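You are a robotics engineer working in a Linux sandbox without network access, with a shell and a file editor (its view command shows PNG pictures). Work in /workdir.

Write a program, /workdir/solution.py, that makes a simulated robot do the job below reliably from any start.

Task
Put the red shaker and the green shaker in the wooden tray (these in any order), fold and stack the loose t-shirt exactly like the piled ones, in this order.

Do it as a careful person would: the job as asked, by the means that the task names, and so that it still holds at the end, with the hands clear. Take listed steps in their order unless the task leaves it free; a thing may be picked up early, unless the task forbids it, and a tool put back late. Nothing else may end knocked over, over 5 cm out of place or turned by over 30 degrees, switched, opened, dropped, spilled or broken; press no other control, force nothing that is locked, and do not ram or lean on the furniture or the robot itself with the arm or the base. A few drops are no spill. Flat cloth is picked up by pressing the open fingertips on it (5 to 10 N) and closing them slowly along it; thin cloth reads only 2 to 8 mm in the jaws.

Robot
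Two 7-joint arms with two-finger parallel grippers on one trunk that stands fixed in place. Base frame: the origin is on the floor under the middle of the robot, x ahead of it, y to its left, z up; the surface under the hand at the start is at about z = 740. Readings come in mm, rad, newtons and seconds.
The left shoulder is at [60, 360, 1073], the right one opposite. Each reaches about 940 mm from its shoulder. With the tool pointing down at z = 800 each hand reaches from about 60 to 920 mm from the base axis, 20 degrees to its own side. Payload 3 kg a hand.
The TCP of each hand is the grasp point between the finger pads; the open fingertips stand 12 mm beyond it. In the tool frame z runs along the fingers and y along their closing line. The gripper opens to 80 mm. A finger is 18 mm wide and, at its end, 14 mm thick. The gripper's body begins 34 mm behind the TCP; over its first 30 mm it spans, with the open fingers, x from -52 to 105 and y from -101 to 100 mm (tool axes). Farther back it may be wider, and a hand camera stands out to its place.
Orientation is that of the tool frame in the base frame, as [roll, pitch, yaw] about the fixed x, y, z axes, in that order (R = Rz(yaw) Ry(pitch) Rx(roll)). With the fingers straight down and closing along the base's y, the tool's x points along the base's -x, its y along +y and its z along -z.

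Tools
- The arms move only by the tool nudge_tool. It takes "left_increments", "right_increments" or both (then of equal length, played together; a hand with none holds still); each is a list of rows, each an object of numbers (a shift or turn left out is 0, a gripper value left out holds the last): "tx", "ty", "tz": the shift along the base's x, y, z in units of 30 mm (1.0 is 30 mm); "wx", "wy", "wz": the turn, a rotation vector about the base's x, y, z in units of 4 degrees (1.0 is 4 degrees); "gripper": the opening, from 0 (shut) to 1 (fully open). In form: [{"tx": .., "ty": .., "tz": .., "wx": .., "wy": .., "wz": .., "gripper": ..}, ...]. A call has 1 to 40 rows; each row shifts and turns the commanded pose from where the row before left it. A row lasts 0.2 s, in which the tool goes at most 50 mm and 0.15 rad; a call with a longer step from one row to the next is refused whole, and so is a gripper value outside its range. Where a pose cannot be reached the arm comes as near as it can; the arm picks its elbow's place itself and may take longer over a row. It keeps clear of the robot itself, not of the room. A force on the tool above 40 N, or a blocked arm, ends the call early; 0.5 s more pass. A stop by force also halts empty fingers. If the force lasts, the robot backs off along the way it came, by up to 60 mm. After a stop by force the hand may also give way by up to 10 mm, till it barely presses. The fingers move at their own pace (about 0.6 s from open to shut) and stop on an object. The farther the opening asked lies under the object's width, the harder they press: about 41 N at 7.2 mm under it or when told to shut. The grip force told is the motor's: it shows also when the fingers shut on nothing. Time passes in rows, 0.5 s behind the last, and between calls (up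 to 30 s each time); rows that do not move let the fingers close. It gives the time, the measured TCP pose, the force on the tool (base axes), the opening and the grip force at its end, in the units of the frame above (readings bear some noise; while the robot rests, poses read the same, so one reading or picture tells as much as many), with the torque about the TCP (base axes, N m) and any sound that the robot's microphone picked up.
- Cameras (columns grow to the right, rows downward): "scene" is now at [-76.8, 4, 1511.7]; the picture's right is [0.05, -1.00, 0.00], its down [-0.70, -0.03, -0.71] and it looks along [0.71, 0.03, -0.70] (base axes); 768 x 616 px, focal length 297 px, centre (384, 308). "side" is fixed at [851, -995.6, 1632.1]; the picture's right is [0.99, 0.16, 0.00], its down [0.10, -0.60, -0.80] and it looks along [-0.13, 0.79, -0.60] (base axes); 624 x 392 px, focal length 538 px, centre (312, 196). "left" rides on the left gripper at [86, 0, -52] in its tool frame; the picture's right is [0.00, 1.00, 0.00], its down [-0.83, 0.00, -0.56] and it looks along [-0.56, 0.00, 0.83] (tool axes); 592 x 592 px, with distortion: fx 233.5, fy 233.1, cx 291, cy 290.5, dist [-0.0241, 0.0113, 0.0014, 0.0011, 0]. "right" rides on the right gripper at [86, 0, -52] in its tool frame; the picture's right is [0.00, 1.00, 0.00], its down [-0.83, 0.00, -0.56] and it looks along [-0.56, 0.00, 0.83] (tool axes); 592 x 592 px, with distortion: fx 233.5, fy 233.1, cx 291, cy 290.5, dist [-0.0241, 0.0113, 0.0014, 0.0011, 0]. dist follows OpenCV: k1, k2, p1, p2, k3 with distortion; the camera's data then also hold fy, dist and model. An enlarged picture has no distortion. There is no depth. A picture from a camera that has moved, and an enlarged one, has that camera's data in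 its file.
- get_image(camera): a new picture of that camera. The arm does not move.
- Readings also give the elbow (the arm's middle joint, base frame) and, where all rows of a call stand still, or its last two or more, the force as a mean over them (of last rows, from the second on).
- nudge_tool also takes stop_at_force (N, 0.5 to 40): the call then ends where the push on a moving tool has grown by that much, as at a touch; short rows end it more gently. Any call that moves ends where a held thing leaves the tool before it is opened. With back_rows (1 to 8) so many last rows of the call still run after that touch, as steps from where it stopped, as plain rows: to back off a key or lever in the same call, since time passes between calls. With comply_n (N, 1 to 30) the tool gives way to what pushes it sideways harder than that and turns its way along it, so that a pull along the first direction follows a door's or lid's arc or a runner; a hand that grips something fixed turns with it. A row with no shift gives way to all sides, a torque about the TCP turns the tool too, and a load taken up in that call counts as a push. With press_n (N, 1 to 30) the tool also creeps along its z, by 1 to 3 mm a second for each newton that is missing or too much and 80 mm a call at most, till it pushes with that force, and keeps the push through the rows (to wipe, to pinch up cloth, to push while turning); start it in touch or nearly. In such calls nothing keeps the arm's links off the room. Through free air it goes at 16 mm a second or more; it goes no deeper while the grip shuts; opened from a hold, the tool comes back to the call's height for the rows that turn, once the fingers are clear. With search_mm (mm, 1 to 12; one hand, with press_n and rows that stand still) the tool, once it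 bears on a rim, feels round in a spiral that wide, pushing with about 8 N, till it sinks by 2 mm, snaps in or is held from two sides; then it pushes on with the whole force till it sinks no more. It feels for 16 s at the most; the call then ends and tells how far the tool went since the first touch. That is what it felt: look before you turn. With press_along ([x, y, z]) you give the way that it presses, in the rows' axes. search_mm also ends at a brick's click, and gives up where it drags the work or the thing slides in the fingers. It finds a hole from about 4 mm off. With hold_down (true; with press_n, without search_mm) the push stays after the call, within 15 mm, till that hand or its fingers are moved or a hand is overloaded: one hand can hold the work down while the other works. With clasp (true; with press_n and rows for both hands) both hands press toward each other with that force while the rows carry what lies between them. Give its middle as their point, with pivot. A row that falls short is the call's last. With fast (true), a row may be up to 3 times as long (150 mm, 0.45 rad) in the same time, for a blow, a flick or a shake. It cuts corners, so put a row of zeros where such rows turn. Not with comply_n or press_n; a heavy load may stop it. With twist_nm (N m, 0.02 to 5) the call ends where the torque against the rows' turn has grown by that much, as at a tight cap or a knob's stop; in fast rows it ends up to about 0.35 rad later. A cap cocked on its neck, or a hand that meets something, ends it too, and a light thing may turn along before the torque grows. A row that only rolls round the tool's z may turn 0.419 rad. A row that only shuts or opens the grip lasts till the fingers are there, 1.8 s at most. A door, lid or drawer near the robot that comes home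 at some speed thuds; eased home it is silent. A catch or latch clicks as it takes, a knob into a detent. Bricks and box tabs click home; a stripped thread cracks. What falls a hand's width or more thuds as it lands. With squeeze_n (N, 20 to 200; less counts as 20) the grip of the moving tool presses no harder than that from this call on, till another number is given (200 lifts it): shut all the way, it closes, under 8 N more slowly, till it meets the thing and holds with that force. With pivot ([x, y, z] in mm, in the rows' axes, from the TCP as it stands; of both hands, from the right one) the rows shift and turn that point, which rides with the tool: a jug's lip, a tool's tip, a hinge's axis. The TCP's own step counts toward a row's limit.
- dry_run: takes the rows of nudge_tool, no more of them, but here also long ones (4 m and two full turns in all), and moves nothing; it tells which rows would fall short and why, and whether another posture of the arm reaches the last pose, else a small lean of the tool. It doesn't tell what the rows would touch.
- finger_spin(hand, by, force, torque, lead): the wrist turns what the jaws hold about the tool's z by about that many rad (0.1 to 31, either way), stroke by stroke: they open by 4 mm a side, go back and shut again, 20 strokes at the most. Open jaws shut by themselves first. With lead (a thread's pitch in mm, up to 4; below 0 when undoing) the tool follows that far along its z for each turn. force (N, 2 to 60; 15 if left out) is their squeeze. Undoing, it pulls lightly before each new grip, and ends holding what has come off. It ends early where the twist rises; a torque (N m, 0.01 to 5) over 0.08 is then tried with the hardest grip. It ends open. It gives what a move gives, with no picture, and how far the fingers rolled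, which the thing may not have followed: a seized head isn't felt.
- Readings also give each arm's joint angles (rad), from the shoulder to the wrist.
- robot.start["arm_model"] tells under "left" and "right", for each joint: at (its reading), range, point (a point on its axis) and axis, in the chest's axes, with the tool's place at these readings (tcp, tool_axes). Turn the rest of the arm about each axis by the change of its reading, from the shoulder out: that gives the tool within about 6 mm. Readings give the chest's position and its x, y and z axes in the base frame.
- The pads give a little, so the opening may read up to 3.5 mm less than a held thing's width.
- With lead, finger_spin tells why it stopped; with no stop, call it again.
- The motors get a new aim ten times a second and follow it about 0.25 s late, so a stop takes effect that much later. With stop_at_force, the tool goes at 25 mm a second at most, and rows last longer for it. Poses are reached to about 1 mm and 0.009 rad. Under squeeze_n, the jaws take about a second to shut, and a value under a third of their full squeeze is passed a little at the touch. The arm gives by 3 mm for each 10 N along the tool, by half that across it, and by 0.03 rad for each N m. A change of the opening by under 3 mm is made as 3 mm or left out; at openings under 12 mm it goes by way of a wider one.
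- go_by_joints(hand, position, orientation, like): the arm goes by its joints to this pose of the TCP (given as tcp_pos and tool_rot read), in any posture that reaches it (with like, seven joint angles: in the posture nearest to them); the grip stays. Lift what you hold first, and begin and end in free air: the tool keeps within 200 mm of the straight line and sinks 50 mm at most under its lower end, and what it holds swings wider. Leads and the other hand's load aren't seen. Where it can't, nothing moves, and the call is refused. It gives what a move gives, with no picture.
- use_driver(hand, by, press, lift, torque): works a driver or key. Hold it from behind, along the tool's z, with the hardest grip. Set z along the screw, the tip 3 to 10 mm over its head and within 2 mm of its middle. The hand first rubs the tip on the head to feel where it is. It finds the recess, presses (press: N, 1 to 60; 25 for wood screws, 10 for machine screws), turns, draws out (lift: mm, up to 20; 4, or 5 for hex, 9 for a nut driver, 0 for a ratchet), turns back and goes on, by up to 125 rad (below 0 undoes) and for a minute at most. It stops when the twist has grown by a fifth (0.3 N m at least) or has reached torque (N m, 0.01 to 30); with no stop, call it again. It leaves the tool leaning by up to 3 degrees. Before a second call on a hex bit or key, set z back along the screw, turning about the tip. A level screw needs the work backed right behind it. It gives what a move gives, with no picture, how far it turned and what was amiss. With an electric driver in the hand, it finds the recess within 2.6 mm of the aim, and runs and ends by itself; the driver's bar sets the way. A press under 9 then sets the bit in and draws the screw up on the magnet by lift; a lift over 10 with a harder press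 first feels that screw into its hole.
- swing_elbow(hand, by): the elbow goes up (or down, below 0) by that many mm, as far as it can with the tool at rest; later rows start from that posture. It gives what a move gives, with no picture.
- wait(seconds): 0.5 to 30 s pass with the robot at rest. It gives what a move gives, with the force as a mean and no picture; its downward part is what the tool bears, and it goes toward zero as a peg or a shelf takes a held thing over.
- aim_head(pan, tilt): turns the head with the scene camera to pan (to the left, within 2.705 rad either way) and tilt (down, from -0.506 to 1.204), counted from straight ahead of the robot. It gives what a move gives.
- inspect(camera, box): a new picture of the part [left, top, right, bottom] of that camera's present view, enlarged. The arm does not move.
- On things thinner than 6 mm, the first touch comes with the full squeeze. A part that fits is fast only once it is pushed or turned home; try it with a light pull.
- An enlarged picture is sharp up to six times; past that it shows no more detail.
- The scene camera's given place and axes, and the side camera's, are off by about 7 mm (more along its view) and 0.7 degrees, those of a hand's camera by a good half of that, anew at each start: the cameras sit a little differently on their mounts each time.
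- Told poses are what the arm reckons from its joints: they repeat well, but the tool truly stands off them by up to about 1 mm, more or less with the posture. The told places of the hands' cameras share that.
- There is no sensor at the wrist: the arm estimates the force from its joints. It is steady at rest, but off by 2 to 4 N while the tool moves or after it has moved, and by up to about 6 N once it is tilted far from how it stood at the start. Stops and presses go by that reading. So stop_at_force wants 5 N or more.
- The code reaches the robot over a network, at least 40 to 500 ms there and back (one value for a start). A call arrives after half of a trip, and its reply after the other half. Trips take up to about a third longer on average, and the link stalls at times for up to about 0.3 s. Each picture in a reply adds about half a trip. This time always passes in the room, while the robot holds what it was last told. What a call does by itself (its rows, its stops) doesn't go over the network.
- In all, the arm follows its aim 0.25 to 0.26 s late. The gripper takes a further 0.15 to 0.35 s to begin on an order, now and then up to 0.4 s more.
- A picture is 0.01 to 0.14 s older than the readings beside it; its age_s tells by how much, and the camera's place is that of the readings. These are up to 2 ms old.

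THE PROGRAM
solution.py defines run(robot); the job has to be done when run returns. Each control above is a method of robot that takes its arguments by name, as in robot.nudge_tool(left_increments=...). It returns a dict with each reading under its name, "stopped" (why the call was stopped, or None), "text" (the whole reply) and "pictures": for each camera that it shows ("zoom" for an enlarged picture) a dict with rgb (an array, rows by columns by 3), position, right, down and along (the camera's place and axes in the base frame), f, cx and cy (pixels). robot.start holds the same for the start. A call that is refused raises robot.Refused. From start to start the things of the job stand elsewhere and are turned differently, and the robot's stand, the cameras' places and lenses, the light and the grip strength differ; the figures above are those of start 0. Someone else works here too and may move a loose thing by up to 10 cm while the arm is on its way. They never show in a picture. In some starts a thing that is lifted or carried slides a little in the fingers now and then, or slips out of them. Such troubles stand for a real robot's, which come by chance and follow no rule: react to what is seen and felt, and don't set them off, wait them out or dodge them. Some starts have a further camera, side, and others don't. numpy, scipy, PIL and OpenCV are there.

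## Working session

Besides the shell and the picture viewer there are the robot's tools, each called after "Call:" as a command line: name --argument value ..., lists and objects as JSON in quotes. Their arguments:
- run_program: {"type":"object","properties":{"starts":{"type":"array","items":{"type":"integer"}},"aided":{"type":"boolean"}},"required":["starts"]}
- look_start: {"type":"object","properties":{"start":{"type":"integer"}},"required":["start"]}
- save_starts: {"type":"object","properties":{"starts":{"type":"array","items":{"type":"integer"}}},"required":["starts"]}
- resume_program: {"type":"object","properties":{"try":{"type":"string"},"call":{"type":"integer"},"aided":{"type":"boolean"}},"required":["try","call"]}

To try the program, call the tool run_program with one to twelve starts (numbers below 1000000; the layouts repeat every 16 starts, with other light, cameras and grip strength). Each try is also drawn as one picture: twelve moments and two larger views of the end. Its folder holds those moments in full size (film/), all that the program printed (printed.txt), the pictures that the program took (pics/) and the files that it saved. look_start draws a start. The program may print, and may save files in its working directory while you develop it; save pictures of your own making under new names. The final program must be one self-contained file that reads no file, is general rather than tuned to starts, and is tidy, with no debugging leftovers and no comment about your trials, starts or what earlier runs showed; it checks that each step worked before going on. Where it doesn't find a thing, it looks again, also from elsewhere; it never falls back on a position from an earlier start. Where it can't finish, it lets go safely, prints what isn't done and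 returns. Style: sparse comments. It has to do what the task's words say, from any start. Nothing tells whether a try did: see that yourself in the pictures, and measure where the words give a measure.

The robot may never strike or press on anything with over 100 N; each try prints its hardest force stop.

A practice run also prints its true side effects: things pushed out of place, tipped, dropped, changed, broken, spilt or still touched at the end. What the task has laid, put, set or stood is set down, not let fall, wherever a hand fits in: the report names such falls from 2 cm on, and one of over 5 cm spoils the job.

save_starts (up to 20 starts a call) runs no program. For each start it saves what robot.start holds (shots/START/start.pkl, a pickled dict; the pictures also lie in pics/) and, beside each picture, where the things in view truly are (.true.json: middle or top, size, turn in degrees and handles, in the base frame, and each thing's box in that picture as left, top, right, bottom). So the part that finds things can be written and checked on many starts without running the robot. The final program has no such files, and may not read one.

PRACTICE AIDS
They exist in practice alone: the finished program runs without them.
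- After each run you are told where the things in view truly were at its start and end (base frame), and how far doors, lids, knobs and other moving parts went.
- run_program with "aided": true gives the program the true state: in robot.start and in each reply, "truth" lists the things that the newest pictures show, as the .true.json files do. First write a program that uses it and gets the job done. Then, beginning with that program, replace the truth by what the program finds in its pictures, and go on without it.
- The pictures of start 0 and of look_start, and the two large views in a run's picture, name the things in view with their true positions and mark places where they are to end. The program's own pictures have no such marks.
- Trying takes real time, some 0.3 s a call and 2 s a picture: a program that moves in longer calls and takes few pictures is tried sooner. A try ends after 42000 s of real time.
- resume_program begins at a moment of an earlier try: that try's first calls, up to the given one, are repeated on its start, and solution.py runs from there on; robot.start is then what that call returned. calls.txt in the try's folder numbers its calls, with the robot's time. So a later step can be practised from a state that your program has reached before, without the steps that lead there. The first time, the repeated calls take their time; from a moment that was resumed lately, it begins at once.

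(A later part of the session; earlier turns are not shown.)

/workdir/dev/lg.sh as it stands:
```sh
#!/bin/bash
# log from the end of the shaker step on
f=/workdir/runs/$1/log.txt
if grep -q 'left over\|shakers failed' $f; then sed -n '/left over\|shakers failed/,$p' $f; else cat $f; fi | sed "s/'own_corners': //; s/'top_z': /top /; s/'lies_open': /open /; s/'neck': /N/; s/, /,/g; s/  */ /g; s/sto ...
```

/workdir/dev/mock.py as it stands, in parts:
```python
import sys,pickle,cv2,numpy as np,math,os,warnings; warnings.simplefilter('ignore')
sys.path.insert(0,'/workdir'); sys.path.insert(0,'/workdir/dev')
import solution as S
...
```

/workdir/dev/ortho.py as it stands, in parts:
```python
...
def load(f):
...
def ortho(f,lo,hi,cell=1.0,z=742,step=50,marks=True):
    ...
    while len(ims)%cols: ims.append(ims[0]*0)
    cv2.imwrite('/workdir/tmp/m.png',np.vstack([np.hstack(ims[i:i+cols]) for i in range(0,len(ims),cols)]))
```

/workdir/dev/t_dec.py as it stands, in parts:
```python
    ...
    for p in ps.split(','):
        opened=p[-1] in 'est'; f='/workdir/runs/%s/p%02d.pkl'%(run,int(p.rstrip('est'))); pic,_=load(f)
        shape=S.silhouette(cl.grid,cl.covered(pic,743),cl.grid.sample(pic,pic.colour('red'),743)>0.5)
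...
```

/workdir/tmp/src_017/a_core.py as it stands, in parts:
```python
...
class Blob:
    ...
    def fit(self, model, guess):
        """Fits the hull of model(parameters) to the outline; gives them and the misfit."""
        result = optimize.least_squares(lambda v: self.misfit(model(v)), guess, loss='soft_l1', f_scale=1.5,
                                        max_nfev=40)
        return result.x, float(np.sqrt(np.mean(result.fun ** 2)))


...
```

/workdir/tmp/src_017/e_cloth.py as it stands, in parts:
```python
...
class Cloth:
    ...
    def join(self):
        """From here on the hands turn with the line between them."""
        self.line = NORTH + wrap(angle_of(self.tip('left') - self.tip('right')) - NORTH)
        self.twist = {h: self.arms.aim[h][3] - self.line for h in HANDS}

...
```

```bash
cd /workdir; cat > dev/seq.py <<'E'
import sys,pickle,cv2,numpy as np,glob,os
sys.path.insert(0,'/workdir/dev')
from ortho import ortho
OFF=[(0,0),(0,0),(0,100),(-50,-150),(-100,-300),(0,100),(0,100),(0,50),(0,100),(0,0),(0,-100),(0,150),(0,0),(-100,-200),(0,100),(-150,-150)]
# seq.py cols cell RUN_startS[:p,p..] : flat views as ortho, hanging views as taken
cols,cell=int(sys.argv[1]),float(sys.argv[2]); ims=[]
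W,H=int(660/cell),int(500/cell)
for a in sys.argv[3:]:
    run,_,ps=a.partition(':'); d='/workdir/runs/'+run; k=int(run.split('start')[1].split('_')[0])%16
    fs=['%s/p%02d.pkl'%(d,int(p)) for p in ps.split(',')] if ps else [f[:-3]+'pkl' for f in sorted(glob.glob(d+'/p*.fit'),key=lambda f:int(f.split('/p')[-1][:-4]))][1:]
    o=np.array(OFF[k])
    for f in fs:
        t='/'.join(f.split('/')[-2:])[:-4].replace('start',''); fit=pickle.load(open(f[:-3]+'fit','rb')) if os.path.exists(f[:-3]+'fit') else None
        if fit: t+=' %s %.0f'%(fit[0],fit[4])
        if fit and fit[0]=='hanging': im=cv2.imread(f[:-3]+'jpg')
        else: im,px=ortho(f,o+[400,-160],o+[900,500],cell)
        im=cv2.resize(im,(W,H)); cv2.putText(im,t,(30,14),0,0.45,(0,0,255),1); ims.append(im)
while len(ims)%cols: ims.append(ims[0]*0)
cv2.imwrite('/workdir/tmp/m.png',np.vstack([np.hstack(ims[i:i+cols]) for i in range(0,len(ims),cols)]))
E
python dev/seq.py 4 1.6 017_start11; dev/lg.sh 017_start11 150 | grep -E 'side |shut|stretched|taut|held' | sed 's/^\[[0-9.]*|\([0-9]*\)\]/\1/' | cut -c1-140
```

```text
641 shut [] l[826. 150. 756.] o5.2 f44 F[1.9 1.2 7. ]
1085 shut [] l[604. 426. 754.] o4.5 f44 F[-1.6 0.7 8.7] r[621. 35. 758.] o2.5 f44 F[ 0.7 -1.1 6.3]
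1231 taut 388.4423967833187 -> 478.312316040521 l[ 431. 536. 1123.] o4.5 f44 F[ 0.6 -1.6 -0.5] r[ 430. 58. 1120.] o2.5 f44 F[0.4 1.4 1.3]
1400 side 1 hem True tip [514.06 417.5 ] shoulder None
1400 side -1 hem True tip [531.23 139.52] shoulder None
1586 shut [] l[517. 414. 754.] o4.8 f5 F[0.1 1.2 7. ]
1891 shut [] l[603. 602. 755.] o3.5 f44 F[-2.1 -0.5 4.8] r[505. 187. 755.] o4.0 f45 F[ 0. -0.5 7.3]
2021 taut 423.8123953077948 -> 495.10825767333586 l[ 412. 545. 1119.] o3.5 f44 F[ 0.3 -2.9 0. ] r[ 411. 50. 1120.] o3.8 f44 F[0.7 2.9 0.6]
2160 side 1 hem False tip [800.95 496.22] shoulder None
2160 side -1 hem True tip [582.79 345.78] shoulder None
2278 shut [] l[578. 352. 757.] o2.8 f44 F[-1.1 -0.9 7.2]
2583 shut [] l[600. 603. 755.] o3.0 f44 F[-2. -0.8 7.1] r[692. 130. 755.] o3.5 f44 F[-0.8 0.1 7.4]
2715 taut 477.2861300761557 -> 500.00000000000006 l[ 411. 548. 1122.] o3.0 f44 F[ 0.3 -1. -1.2] r[ 411. 48. 1121.] o3.2 f44 F[0.5 0.9 0.5]
2861 side 1 hem False tip None shoulder 0.81 turn 0.10
2861 side -1 hem False tip [762.28 546.23] shoulder 0.99 turn 0.07
3081 shut [] l[764. 546. 755.] o2.0 f44 F[ 0.6 -0.7 6.7] r[470. 399. 758.] o4.0 f9 F[-0.5 -2.5 7.3]
3200 taut 318.6917709475731 -> 367.14780909912054 l[ 440. 481. 1229.] o2.0 f44 F[ 1. -1.3 -0.9] r[ 441. 114. 1229.] o3.8 f7 F[-0.2 1.3 0.3]
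3361 side 1 hem True tip [816.12 442.73] shoulder 0.84 turn 0.21
3361 side -1 hem False tip [635.77 485.91] shoulder 0.46 turn 0.09
3487 shut [] l[774. 452. 756.] o3.0 f44 F[-0.2 -0.8 7.5] r[644. 90. 755.] o2.5 f43 F[-0.4 -0.5 6.4]
3574 stretched 385.3286126058463 -> 397.3286126058463 {'right': 26.0,'left': 44} l[ 721. 478. 1101.] o3.0 f44 F[-0.8 -0.5 -2.3] r[ 719. 80. 
3583 held at [412.71 47.19] 0.76
3747 side 1 hem True tip [687.53 468.38] shoulder 0.98 turn 0.14
3747 side -1 hem True tip [481.39 479.24] shoulder None
3888 shut [] l[642. 468. 755.] o3.2 f44 F[-0.6 0.2 7.9] r[601. 80. 755.] o2.2 f32 F[-1.1 -1.3 6.8]
3964 stretched 390.0684585929631 -> 402.0684585929631 {'right': 26.0,'left': 44} l[ 721. 480. 1102.] o3.2 f44 F[-0.3 -1.6 -1.4] r[ 719. 78. 
3970 held at [412.2 79.28] 0.86
4121 side 1 hem True tip [703.39 464.31] shoulder 0.99 turn 0.09
4121 side -1 hem True tip [482.92 480.76] shoulder None
4334 shut [] l[659. 470. 755.] o4.8 f7 F[0.1 1. 6.9] r[615. 82. 755.] o3.0 f37 F[ 0.7 -0.3 6.7]
4430 stretched 390.0879467920915 -> 402.08794679209143 {'right': 26.0,'left': 44} l[ 720. 480. 1102.] o4.5 f6 F[ 0.6 -1.2 -1.8] r[ 719. 78. 
4437 held at [413.3 33.34] 0.70
4572 side 1 hem True tip [701.87 457.67] shoulder 0.81 turn 0.08
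4572 side -1 hem True tip [480.95 480.64] shoulder None
4718 shut [] l[654. 463. 755.] o5.2 f5 F[-1. -0.2 7.3] r[595. 75. 756.] o2.0 f40 F[-1.8 0.3 6.7]
4775 stretched 391.9002676454838 -> 403.9002676454837 {'right': 26.0,'left': 44} l[ 721. 481. 1101.] o3.2 f44 F[ 0. -0.9 -1.3] r[ 719. 76. 1
4778 held at [407.12 62.92] 0.68
4882 side 1 hem True tip [706.42 467.43] shoulder 0.71 turn 0.14
4882 side -1 hem True tip [480.35 482.31] shoulder None
4967 shut [] l[660. 467. 755.] o3.2 f44 F[ 0.6 -0.1 6.9] r[594. 86. 755.] o3.2 f39 F[ 0.9 -0.3 6.9]
5060 stretched 387.3116601130788 -> 399.3116601130788 {'right': 26.0,'left': 44} l[ 721. 479. 1101.] o3.2 f44 F[-0.7 0.5 -1.5] r[ 718. 78. 1
5068 held at [407.71 14.21] 0.65
```

View /workdir/tmp/m.png

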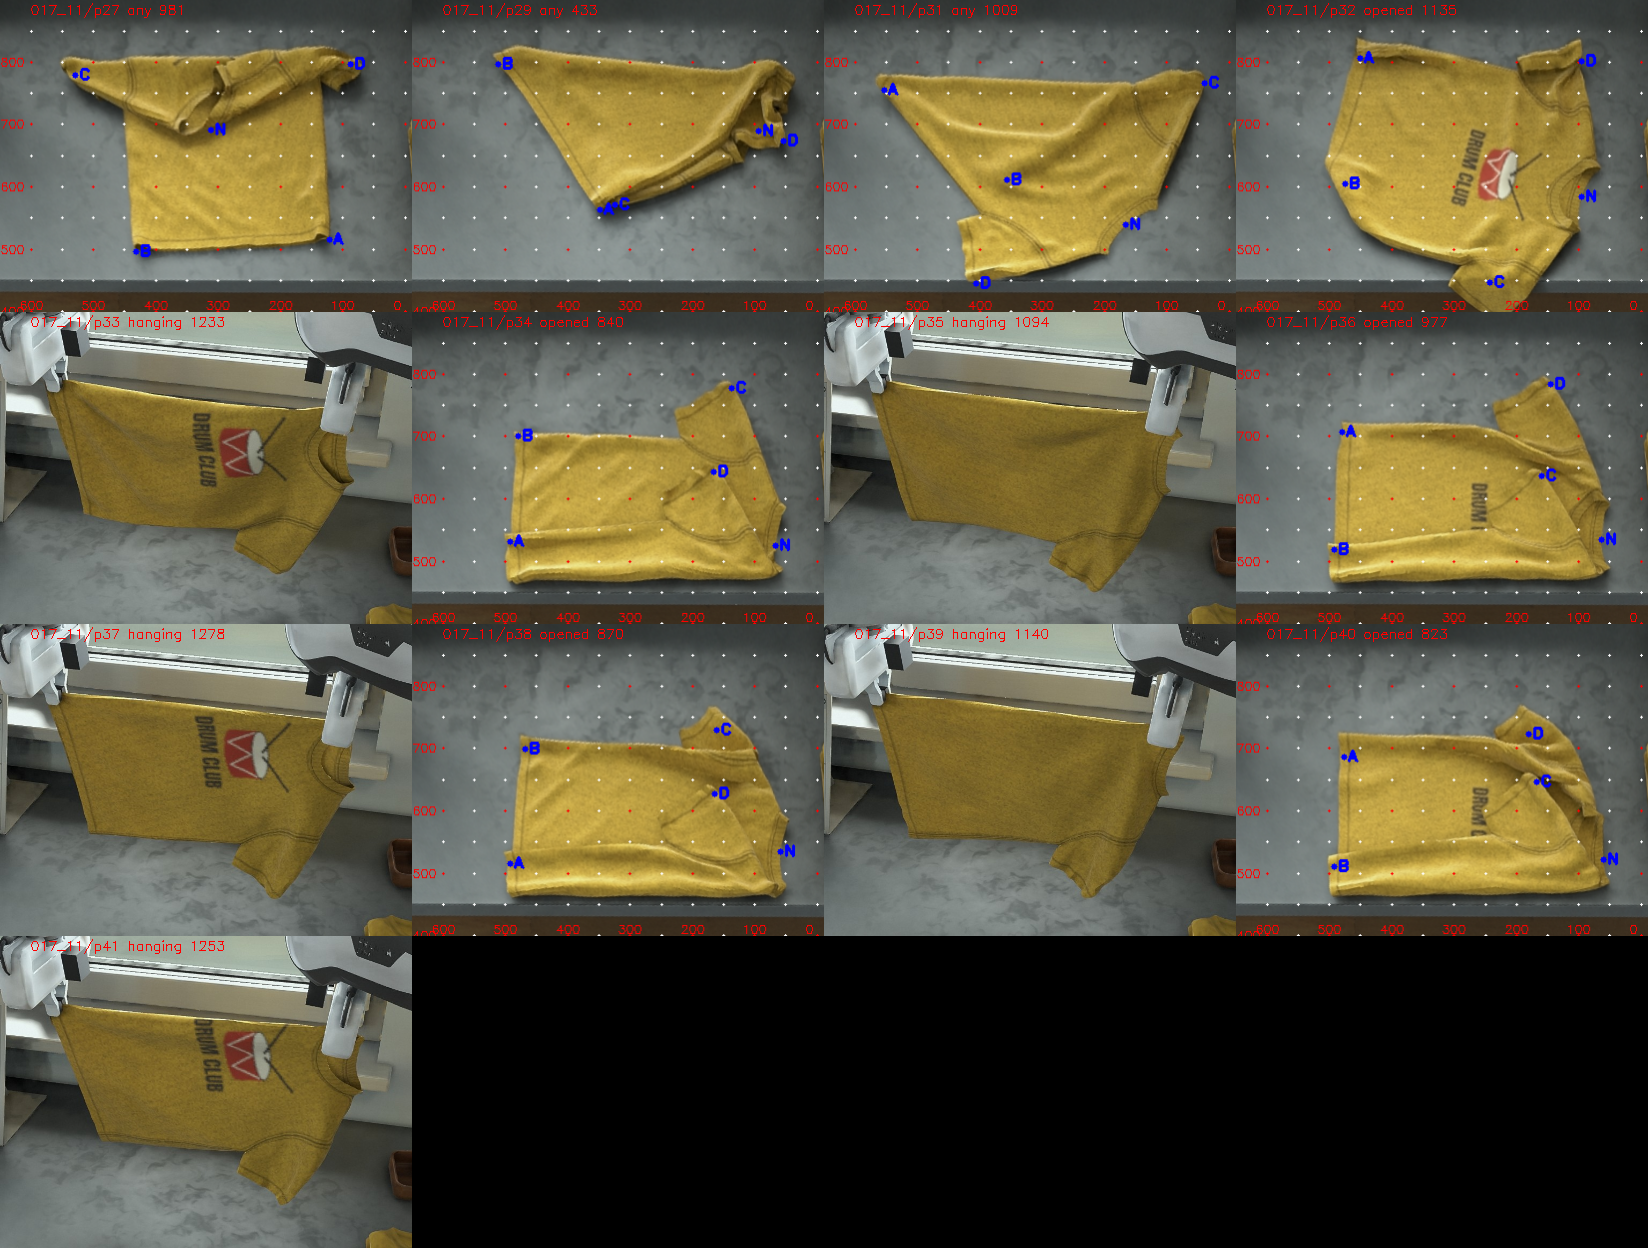

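```bash
cd /workdir; python dev/seq.py 4 1.6 017_start4; dev/lg.sh 017_start4 150 | grep -E 'held' | sed 's/^\[[0-9.]*|\([0-9]*\)\]/\1/' | cut -c1-140
```

```text
2375 held at [405.41 71.2 ] 0.71
2798 held at [404.11 80.46] 0.73
3411 held at [417.72 85.28] 0.68
3847 held at [419.84 86.66] 0.69
4286 held at [421.56 84.8 ] 0.29
5358 held at [392.67 65.67] 0.70
```

View /workdir/tmp/m.png

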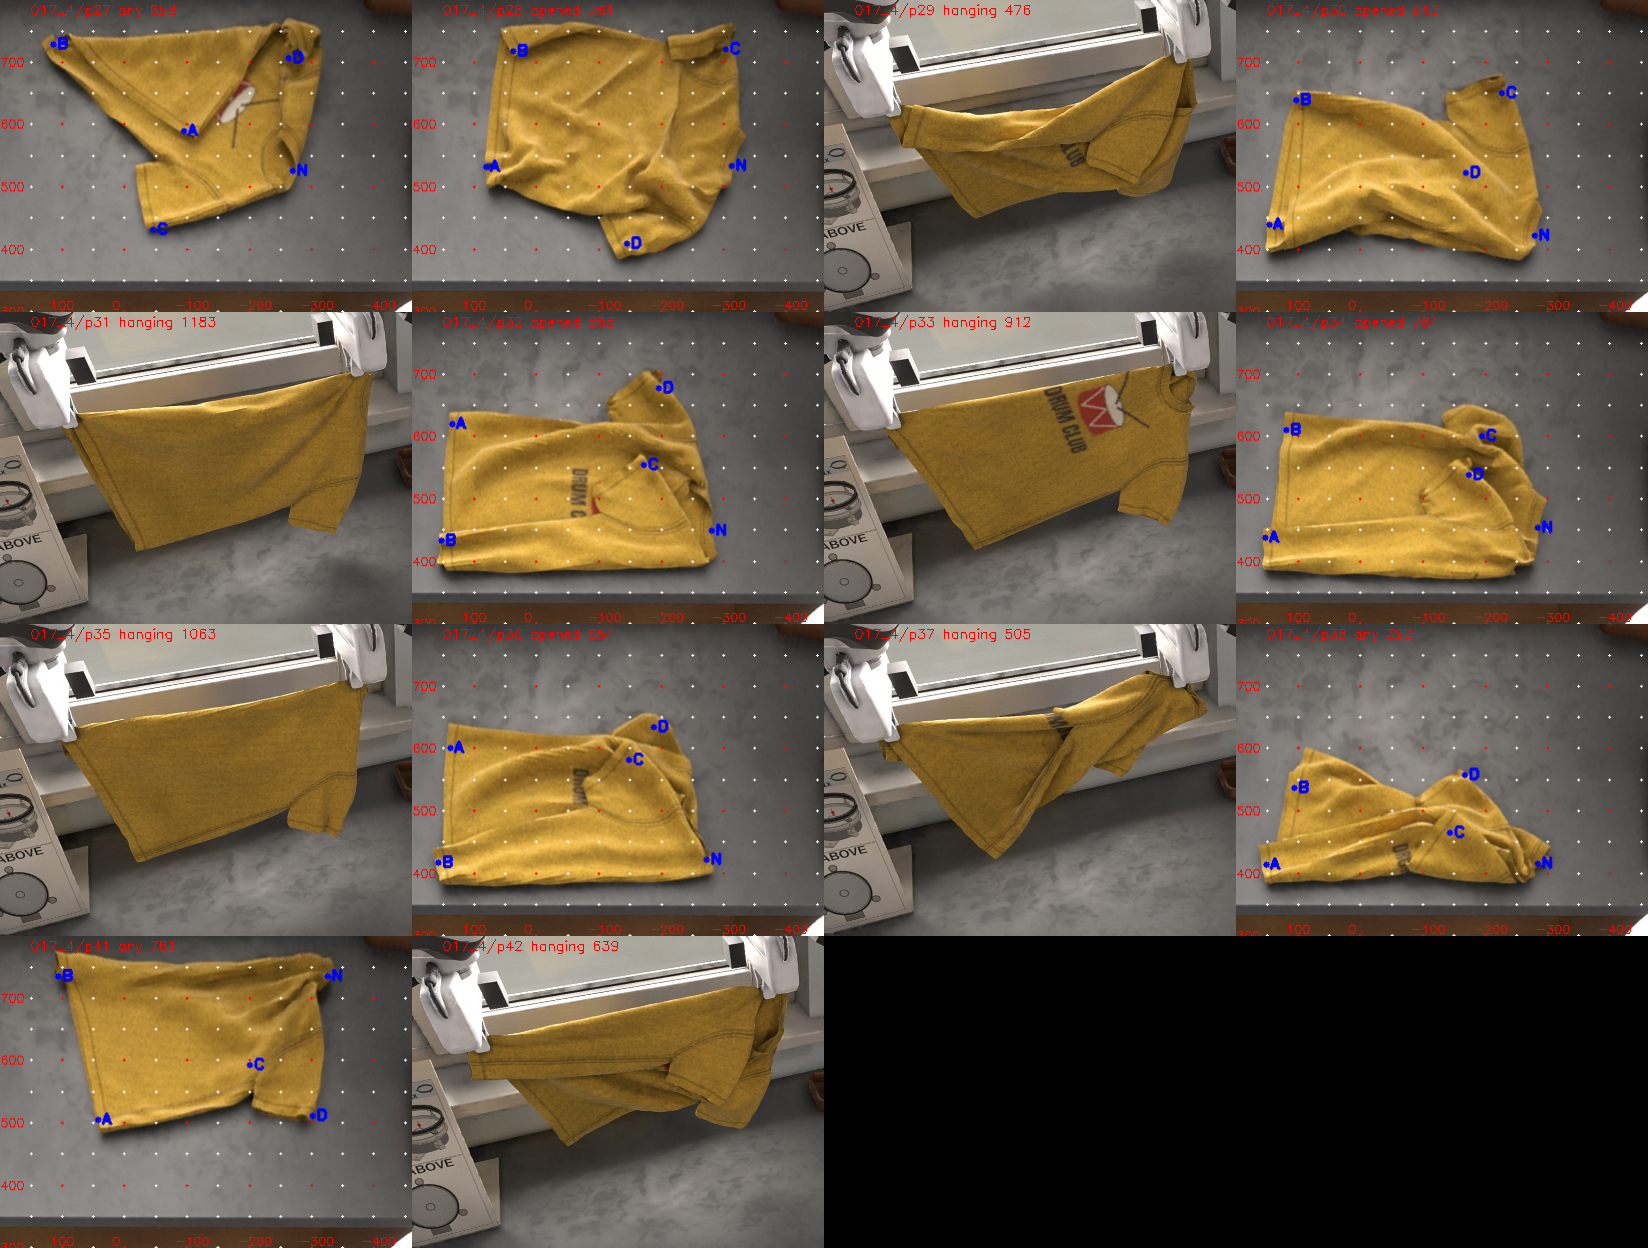

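```bash
cd /workdir; python dev/seq.py 5 2.0 017_start14 017_start8; 
```

```text
(no output)
```

View /workdir/tmp/m.png

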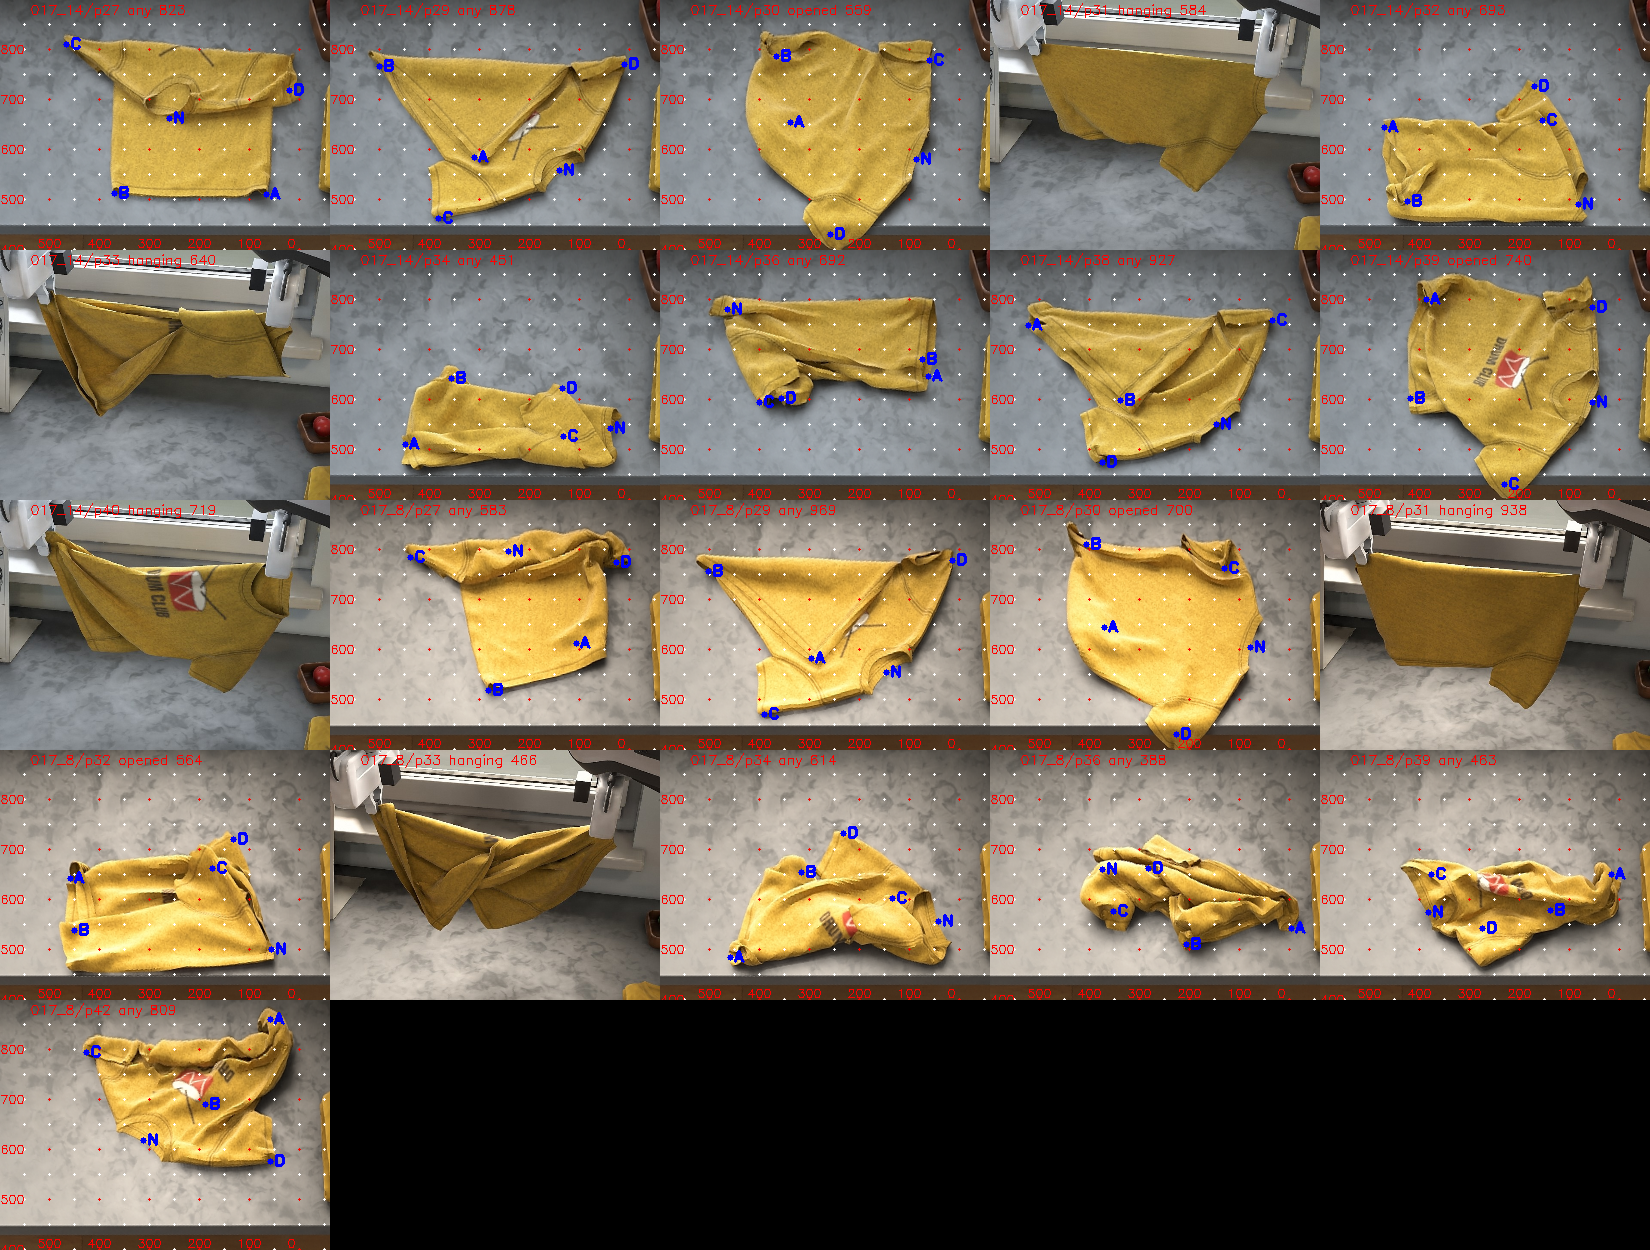

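```bash
cd /workdir; ls -la dev | awk '{print $5,$6,$7,$8,$9}' | column -c 200; ls runs | tr '\n' ' '; for f in dev/e[0-9]*.py; do echo "== $f"; grep -E '^\s*(def |class |VARIANTS|""")' $f | cut -c1-170 | head -14; done
```

```text
002_start0 003_start0 004_start16 004_start17 004_start18 004_start19 004_start20 004_start21 004_start22 004_start23 004_start24 004_start25 004_start26 004_start27 005_start19 005_start20 005_start22 005_start27 005_start29 005_start31 006_start12 006_start15 006_start2 006_start20 006_start6 006_start9 007_start0 007_start1 007_start10 007_start12 007_start7 007_start9 008_start0 008_start1 008_start12 008_start2 008_start7 008_start9 009_start0 009_start15 009_start3 009_start4 009_start5 009_start6 010_start0 010_start15 010_start3 010_start4 010_start5 010_start6 011_start6 012_start6 013_start6 014_start0 014_start11 014_start13 014_start15 014_start2 014_start4 015_start0 015_start15 015_start4 016_start11 016_start13 016_start14 016_start3 016_start4 016_start8 017_start11 017_start13 017_start14 017_start3 017_start4 017_start8 == dev/e1.py
def run(robot):
    def pitch(a): return Rot.from_euler('y',a).as_matrix()
== dev/e10.py
def run(robot):
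        def trial(name, opening, h, rows, press, squeeze, strokes=1, split=False, lift=0):
== dev/e11.py
VARIANTS = {4: dict(), 13: dict(hem=10), 11: dict(shoulder=22, hem=10), 8: dict(shoulder=22, hem=14), 14: dict(hem=10, inset=24), 3: dict(shoulder=22, hem=6)}
def variants(robot):
def finale(step):
== dev/e2.py
def shirt(rep):
def st(b,h): return h,b.pos(h).round(1),b.last[h+'_wrist_force'],b.last[h+'_opening'],b.last[h+'_finger_force'],b.last['t']
def run(robot):
== dev/e3.py
def project(p,P):
def run(robot):
== dev/e4.py
def run(robot):
== dev/e5.py
def run(robot):
== dev/e6.py
def run(robot):
    def H(x, y): return placed(np.array([x - 786., y - 95.]), t['D'][:2], ang)
    def two(l, r, z, yl=-Q, yr=Q): return dict(left=b.leant('left', pose(l, z, yl)), right=b.leant('right', pose(r, z, yr)))
    def stretch(x, c, z, d0, d1):
    def lay(c, d, drop, x1=480, release=HANDS):
    def hems():
== dev/e7.py
def run(robot):
    def attempt(name, l, r):
== dev/e8.py
VARIANTS = {0: {}, 3: {}, 4: {}, 5: dict(drag=60), 6: dict(opening=24), 15: dict(speed=120)}
def run(robot):
== dev/e9.py
VARIANTS = {0: {}, 4: {}, 15: dict(shoulder=12, hem=6), 11: dict(shoulder=24, hem=8), 13: dict(hem_bite=36, drag2=40), 2: dict(inset=24, bite=48, rest=24)}
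def finale(step):
def run(robot):bash: column: command not found
```

```bash
cd /workdir; python dev/seq.py 5 2.0 017_start3 017_start13
```

```text
(no output)
```

View /workdir/tmp/m.png

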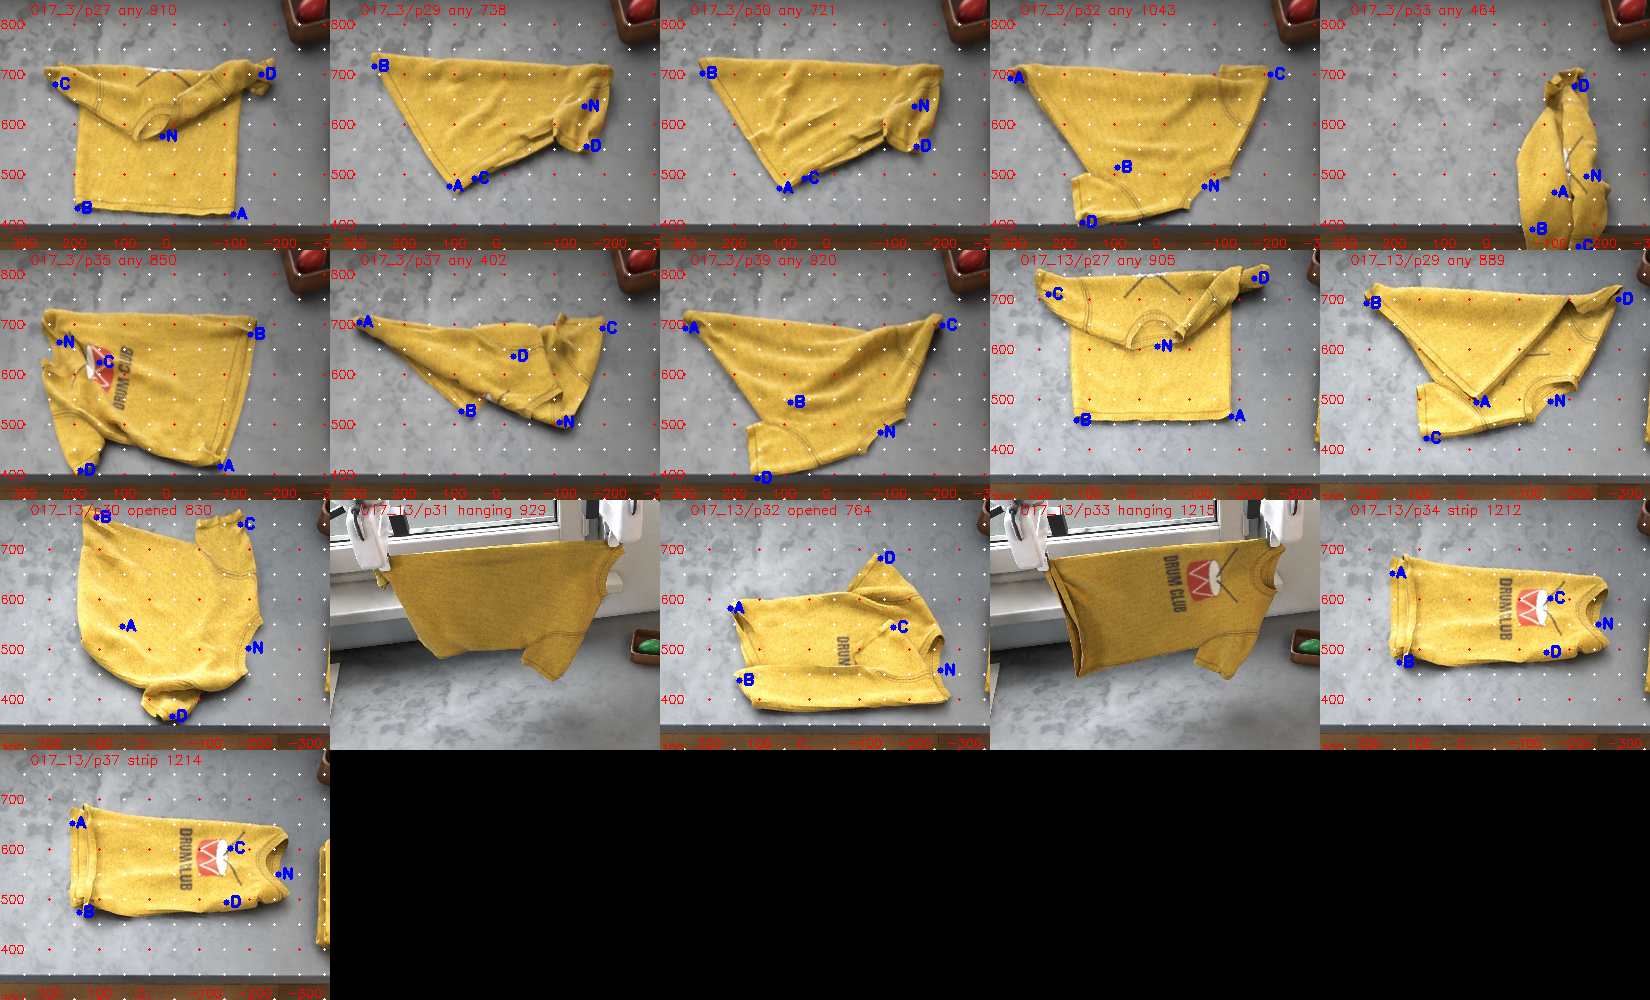

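```bash
cd /workdir; dev/lg.sh 017_start3 170 | grep -vE 'travel|follow|tips|ends' | sed 's/^\[[0-9.]*|\([0-9]*\)\]/\1/' | sed -n '22,62p' | cut -c1-150; sed -n '/def hems/,$p' dev/e6.py | cut -c1-200 | head -50
```

```text
1383 down l[452. 178. 755.] o33.8 f0 F[2.1 1.7 2.1]
1413 pressed {'left': np.float64(2.4)} l[452. 178. 755.] o33.8 f0 F[2.5 1.4 7.3]
1500 shut [] l[452. 177. 755.] o2.0 f30 F[-0.3 1.1 6. ]
1650 p28 scene {top 783,[[559,31,759],[549,295,742],[565,20,753],[459,-110,754]],open 0.42,N[588,-89,741]}
1684 down l[545. 288. 759.] o36.0 f0 F[ 2.2 -0.9 0.2] r[ 597. -146. 760.] o39.6 f0 F[0.1 0.5 1. ]
1711 left told [545.2 287.91 759.5 -1.45 0. -0. ] off [-0.3 -0.01 -7.1 0. -0. 0. ] []
1711 pressed {'left': np.float64(-0.1),'right': np.float64(2.2)} l[545. 288. 752.] o36.2 f0 F[ 0.8 -1.1 5.5] r[ 597. -145. 755.] o39.8 f0 F[-1.7 -1.2 
1843 shut ['left'] l[545. 288. 756.] o4.0 f9 F[0.9 0.2 1.4] r[ 597. -145. 755.] o3.6 f30 F[-0.2 0.4 7.1]
1926 taut 432.8493559142509 -> 500.0 l[ 370. 292. 1120.] o3.8 f8 F[ 1.3 -1.4 1.5] r[ 369. -206. 1123.] o3.6 f30 F[-0.7 2.9 -1.3]
2029 p29 scene {top 769,[[476,110,746],[715,261,742],[493,60,741],[555,-163,748]],open 0.54,N[635,-160,742]}
2029 fit any score 738 origin [588.84 183.4 ] angle 302 matched 0.45 area 82
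2029 side 1 hem False tip [724.74 247.65] shoulder None
2029 side -1 hem True tip [481.15 94.7 ] shoulder 0.64 turn -0.25
2061 down l[519. 121. 758.] o43.8 f0 F[1.6 0.3 2.7] r[ 727. -205. 759.] o25.6 f0 F[ 0.9 -0.1 -0.4]
2089 pressed {'left': np.float64(2.6),'right': np.float64(0.3)} l[519. 121. 755.] o43.8 f0 F[ 0.9 -0.4 6.9] r[ 729. -205. 754.] o25.8 f1 F[-2.6 0.8 7.
2172 shut ['right'] l[519. 121. 755.] o3.4 f30 F[-0.3 0.5 7.9] r[ 728. -206. 755.] o0.0 f23 F[ 0.6 -0.3 0.6]
2227 p30 scene {top 770,[[473,110,746],[702,264,742],[492,59,741],[555,-163,749]],open 0.54,N[635,-159,742]}
2227 fit any score 721 origin [588.09 185.26] angle 303 matched 0.44 area 82
2227 side 1 hem False tip [715.1 252.89] shoulder None
2227 side -1 hem True tip [483.35 96.59] shoulder None
2258 down l[490. 98. 755.] o34.0 f0 F[ 0.9 -0.3 1.5]
2286 pressed {'left': np.float64(2.4)} l[489. 98. 755.] o34.0 f0 F[2.5 0.7 6.1]
2321 shut [] l[489. 98. 755.] o2.4 f30 F[-0.1 1.2 6.6]
2482 p31 scene {top 798,[[543,309,758],[580,130,742],[600,-178,742],[570,76,749]],open 0.44,N[473,-54,742]}
2507 down l[546. 291. 759.] o36.2 f0 F[1.3 0. 0.8] r[ 594. -162. 759.] o40.0 f0 F[0.4 0. 0.4]
2539 pressed {'left': np.float64(1.4),'right': np.float64(2.0)} l[546. 290. 754.] o36.2 f0 F[1.2 0.1 5.5] r[ 595. -162. 754.] o40.0 f0 F[-0.3 -1.6 7.6
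2675 shut [] l[546. 290. 754.] o4.0 f30 F[ 1.9 -0.1 4.9] r[ 595. -162. 754.] o4.0 f7 F[-0.8 -0.8 7.2]
2810 taut 451.65645994318004 -> 500.0 l[ 370. 294. 1120.] o4.0 f30 F[ 1.6 -0.7 0. ] r[ 369. -207. 1123.] o3.8 f6 F[ 0.2 0.5 -0.2]
2950 p32 scene {top 770,[[691,308,756],[514,94,744],[699,-211,752],[404,165,753]],open 0.7,N[475,-81,742]}
2951 fit any score 1043 origin [799.38 174.82] angle 217 matched 0.63 area 105
2951 side 1 hem False tip None shoulder 0.88 turn 0.07
2951 side -1 hem False tip [700.15 289.12] shoulder 0.98 turn 0.08
3003 down l[700. 289. 760.] o29.8 f0 F[ 2.1 -0.5 1. ] r[422. 155. 759.] o35.8 f0 F[1.2 0. 1. ]
3038 pressed {'left': np.float64(3.6),'right': np.float64(2.8)} l[701. 289. 756.] o29.8 f0 F[-0.1 0.2 7.4] r[422. 155. 755.] o35.8 f0 F[ 0.9 -1. 6.7]
3173 shut [] l[700. 289. 756.] o2.8 f5 F[0.4 0.1 7.3] r[422. 156. 755.] o3.6 f28 F[-0.2 -0.8 8.1]
3293 left told [ 370. 292.77 1232.5 -1.57 0. 0. ] off [ 0.4 -53.37 -2. 0. -0. -0. ] stopped in row 2 (left hand): the held thing left the tool; the co
3293 right told [ 370. -207.23 1232.4 1.57 0. 0. ] off [ 0.2 53.03 -3.3 0. -0. -0. ] stopped in row 2 (left hand): the held thing left the tool; the c
3293 taut 305.8031544935015 -> 393.62384958692314 l[ 370. 239. 1230.] o0.8 f0 F[0.6 0. 1.5] r[ 370. -154. 1229.] o3.4 f29 F[0.4 0.1 0.6]
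3444 p33 scene {top 793,[[465,-119,753],[390,-75,640],[356,-167,638],[677,-160,761]],open 0.31,N[497,-185,744]}
3445 fit any score 464 origin [ 566.38 -199. ] angle 99 matched 0.28 area 39
3445 side 1 hem True tip [ 417.84 -209.62] shoulder None
    def hems():
        b.park(); t = snap(b)
        A, B = sorted([t['A'], t['B']], key=lambda p: -p[1])
        if np.linalg.norm(A - B) < 130: log('hems close'); return
        xpinch(b, 'left', A[:2], -Q, 45); xpinch(b, 'right', B[:2], Q, 45)
        d = min(np.linalg.norm(A - B), 260)
        c = cy - 40
        a.play({**two((560, c + d / 2), (560, c - d / 2), Z + 520), 'speed': 220})
        d = stretch(560, c, Z + 520, d, 360); t = snap(b, True)
        lay(c, d - 10, a.aim['left'][2] - t['N'][2] + 20)
        b.park(); snap(b, True)
    if s in (0, 9, 7, 10):
        if s == 9: xpinch(b, 'left', H(652, 226), ang - Q + 0.4, 60, 'press')
        else: xpinch(b, 'left', H(802, 84), ang - Q + 0.3, 64, 'press' if s == 7 else 'pos')
        a.play({'left': shifted(a.aim['left'], z=60), 'speed': 100}, {'left': pose((620, cy), Z + 620, -Q), 'speed': 250}, {'rows': 3})
        log('hang', hs(a, 'left')); t = snap(b, True)
        low = min(t, key=lambda k: t[k][2]); L = Z + 620 - t[low][2] + 25
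        log('lowest', low, L)
        a.play({'left': pose((600, cy - 200), Z + L + 10, -Q), 'speed': 220}, {'rows': 2}, {'left': pose((600, cy + 120), Z + max(L - 330, 100), -Q), 'speed': 180})
        t = snap(b)
        low = min('ABCD', key=lambda k: t[k][1])
        xpinch(b, 'right', t[low][:2], Q, 60, 'press' if s == 7 else 'pos')
        if s == 10:
            a.play({'grip': {'left': 60}}, {'left': b.parked('left')})
            a.play({'right': shifted(a.aim['right'], z=60), 'speed': 100}, {'right': pose((600, cy - 100), Z + 620, Q), 'speed': 250}, {'rows': 3})
            log('hang', hs(a, 'right')); snap(b, True)
            for k in (1, 2, 3):
                a.play({'right': pose((600, cy - 100), Z + 620, Q - k * 1.0)}, {'rows': 2}); snap(b)
            return
        a.play({**two((560, cy + 130), (560, cy - 210), Z + 450), 'speed': 200})
        d = stretch(560, cy - 40, Z + 450, L - 90, L + 40); t = snap(b, True)
        lay(cy - 40, d - 15, Z + 450 - min(p[2] for p in t.values()) + 20, 520)
        hems()
    else:
        xpinch(b, 'right', H(802, 84), ang + Q + 0.3, 64)
        xpinch(b, 'left', H(690, 256) if s == 1 else H(714, 300), ang - Q, 50)
        a.play({h: shifted(a.aim[h], z=60) for h in HANDS}, {**two((580, cy + 80), (580, cy - 120), Z + 520), 'speed': 220})
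        log('hang', hs(a, *HANDS)); snap(b, True)
        d = stretch(580, cy - 20, Z + 520, 220, 480); t = snap(b, True)
        lay(cy - 20, d - 10, Z + 520 - min(p[2] for p in t.values()) + 20)
        hems()
```

```bash
cd /workdir; for r in runs/00[78]_start*; do echo $r $(ls $r/p*.jpg | wc -l) $(grep -c . $r/log.txt); done; grep -E 'p[0-9]+ scene|hems|stretch' runs/008_start0/log.txt | cut -c1-170 | head -20; ls runs/008_start0 | head -30
```

```text
runs/007_start0 31 76
runs/007_start1 31 77
runs/007_start10 30 67
runs/007_start12 30 74
runs/007_start7 33 80
runs/007_start9 31 74
runs/008_start0 0 12
runs/008_start1 0 8
runs/008_start12 6 21
runs/008_start2 6 21
runs/008_start7 6 20
runs/008_start9 0 10
calls.txt
film
film.png
log.txt
pics
printed.txt
solution.pyls: cannot access 'runs/008_start0/p*.jpg': No such file or directory
ls: cannot access 'runs/008_start1/p*.jpg': No such file or directory
ls: cannot access 'runs/008_start9/p*.jpg': No such file or directory
```

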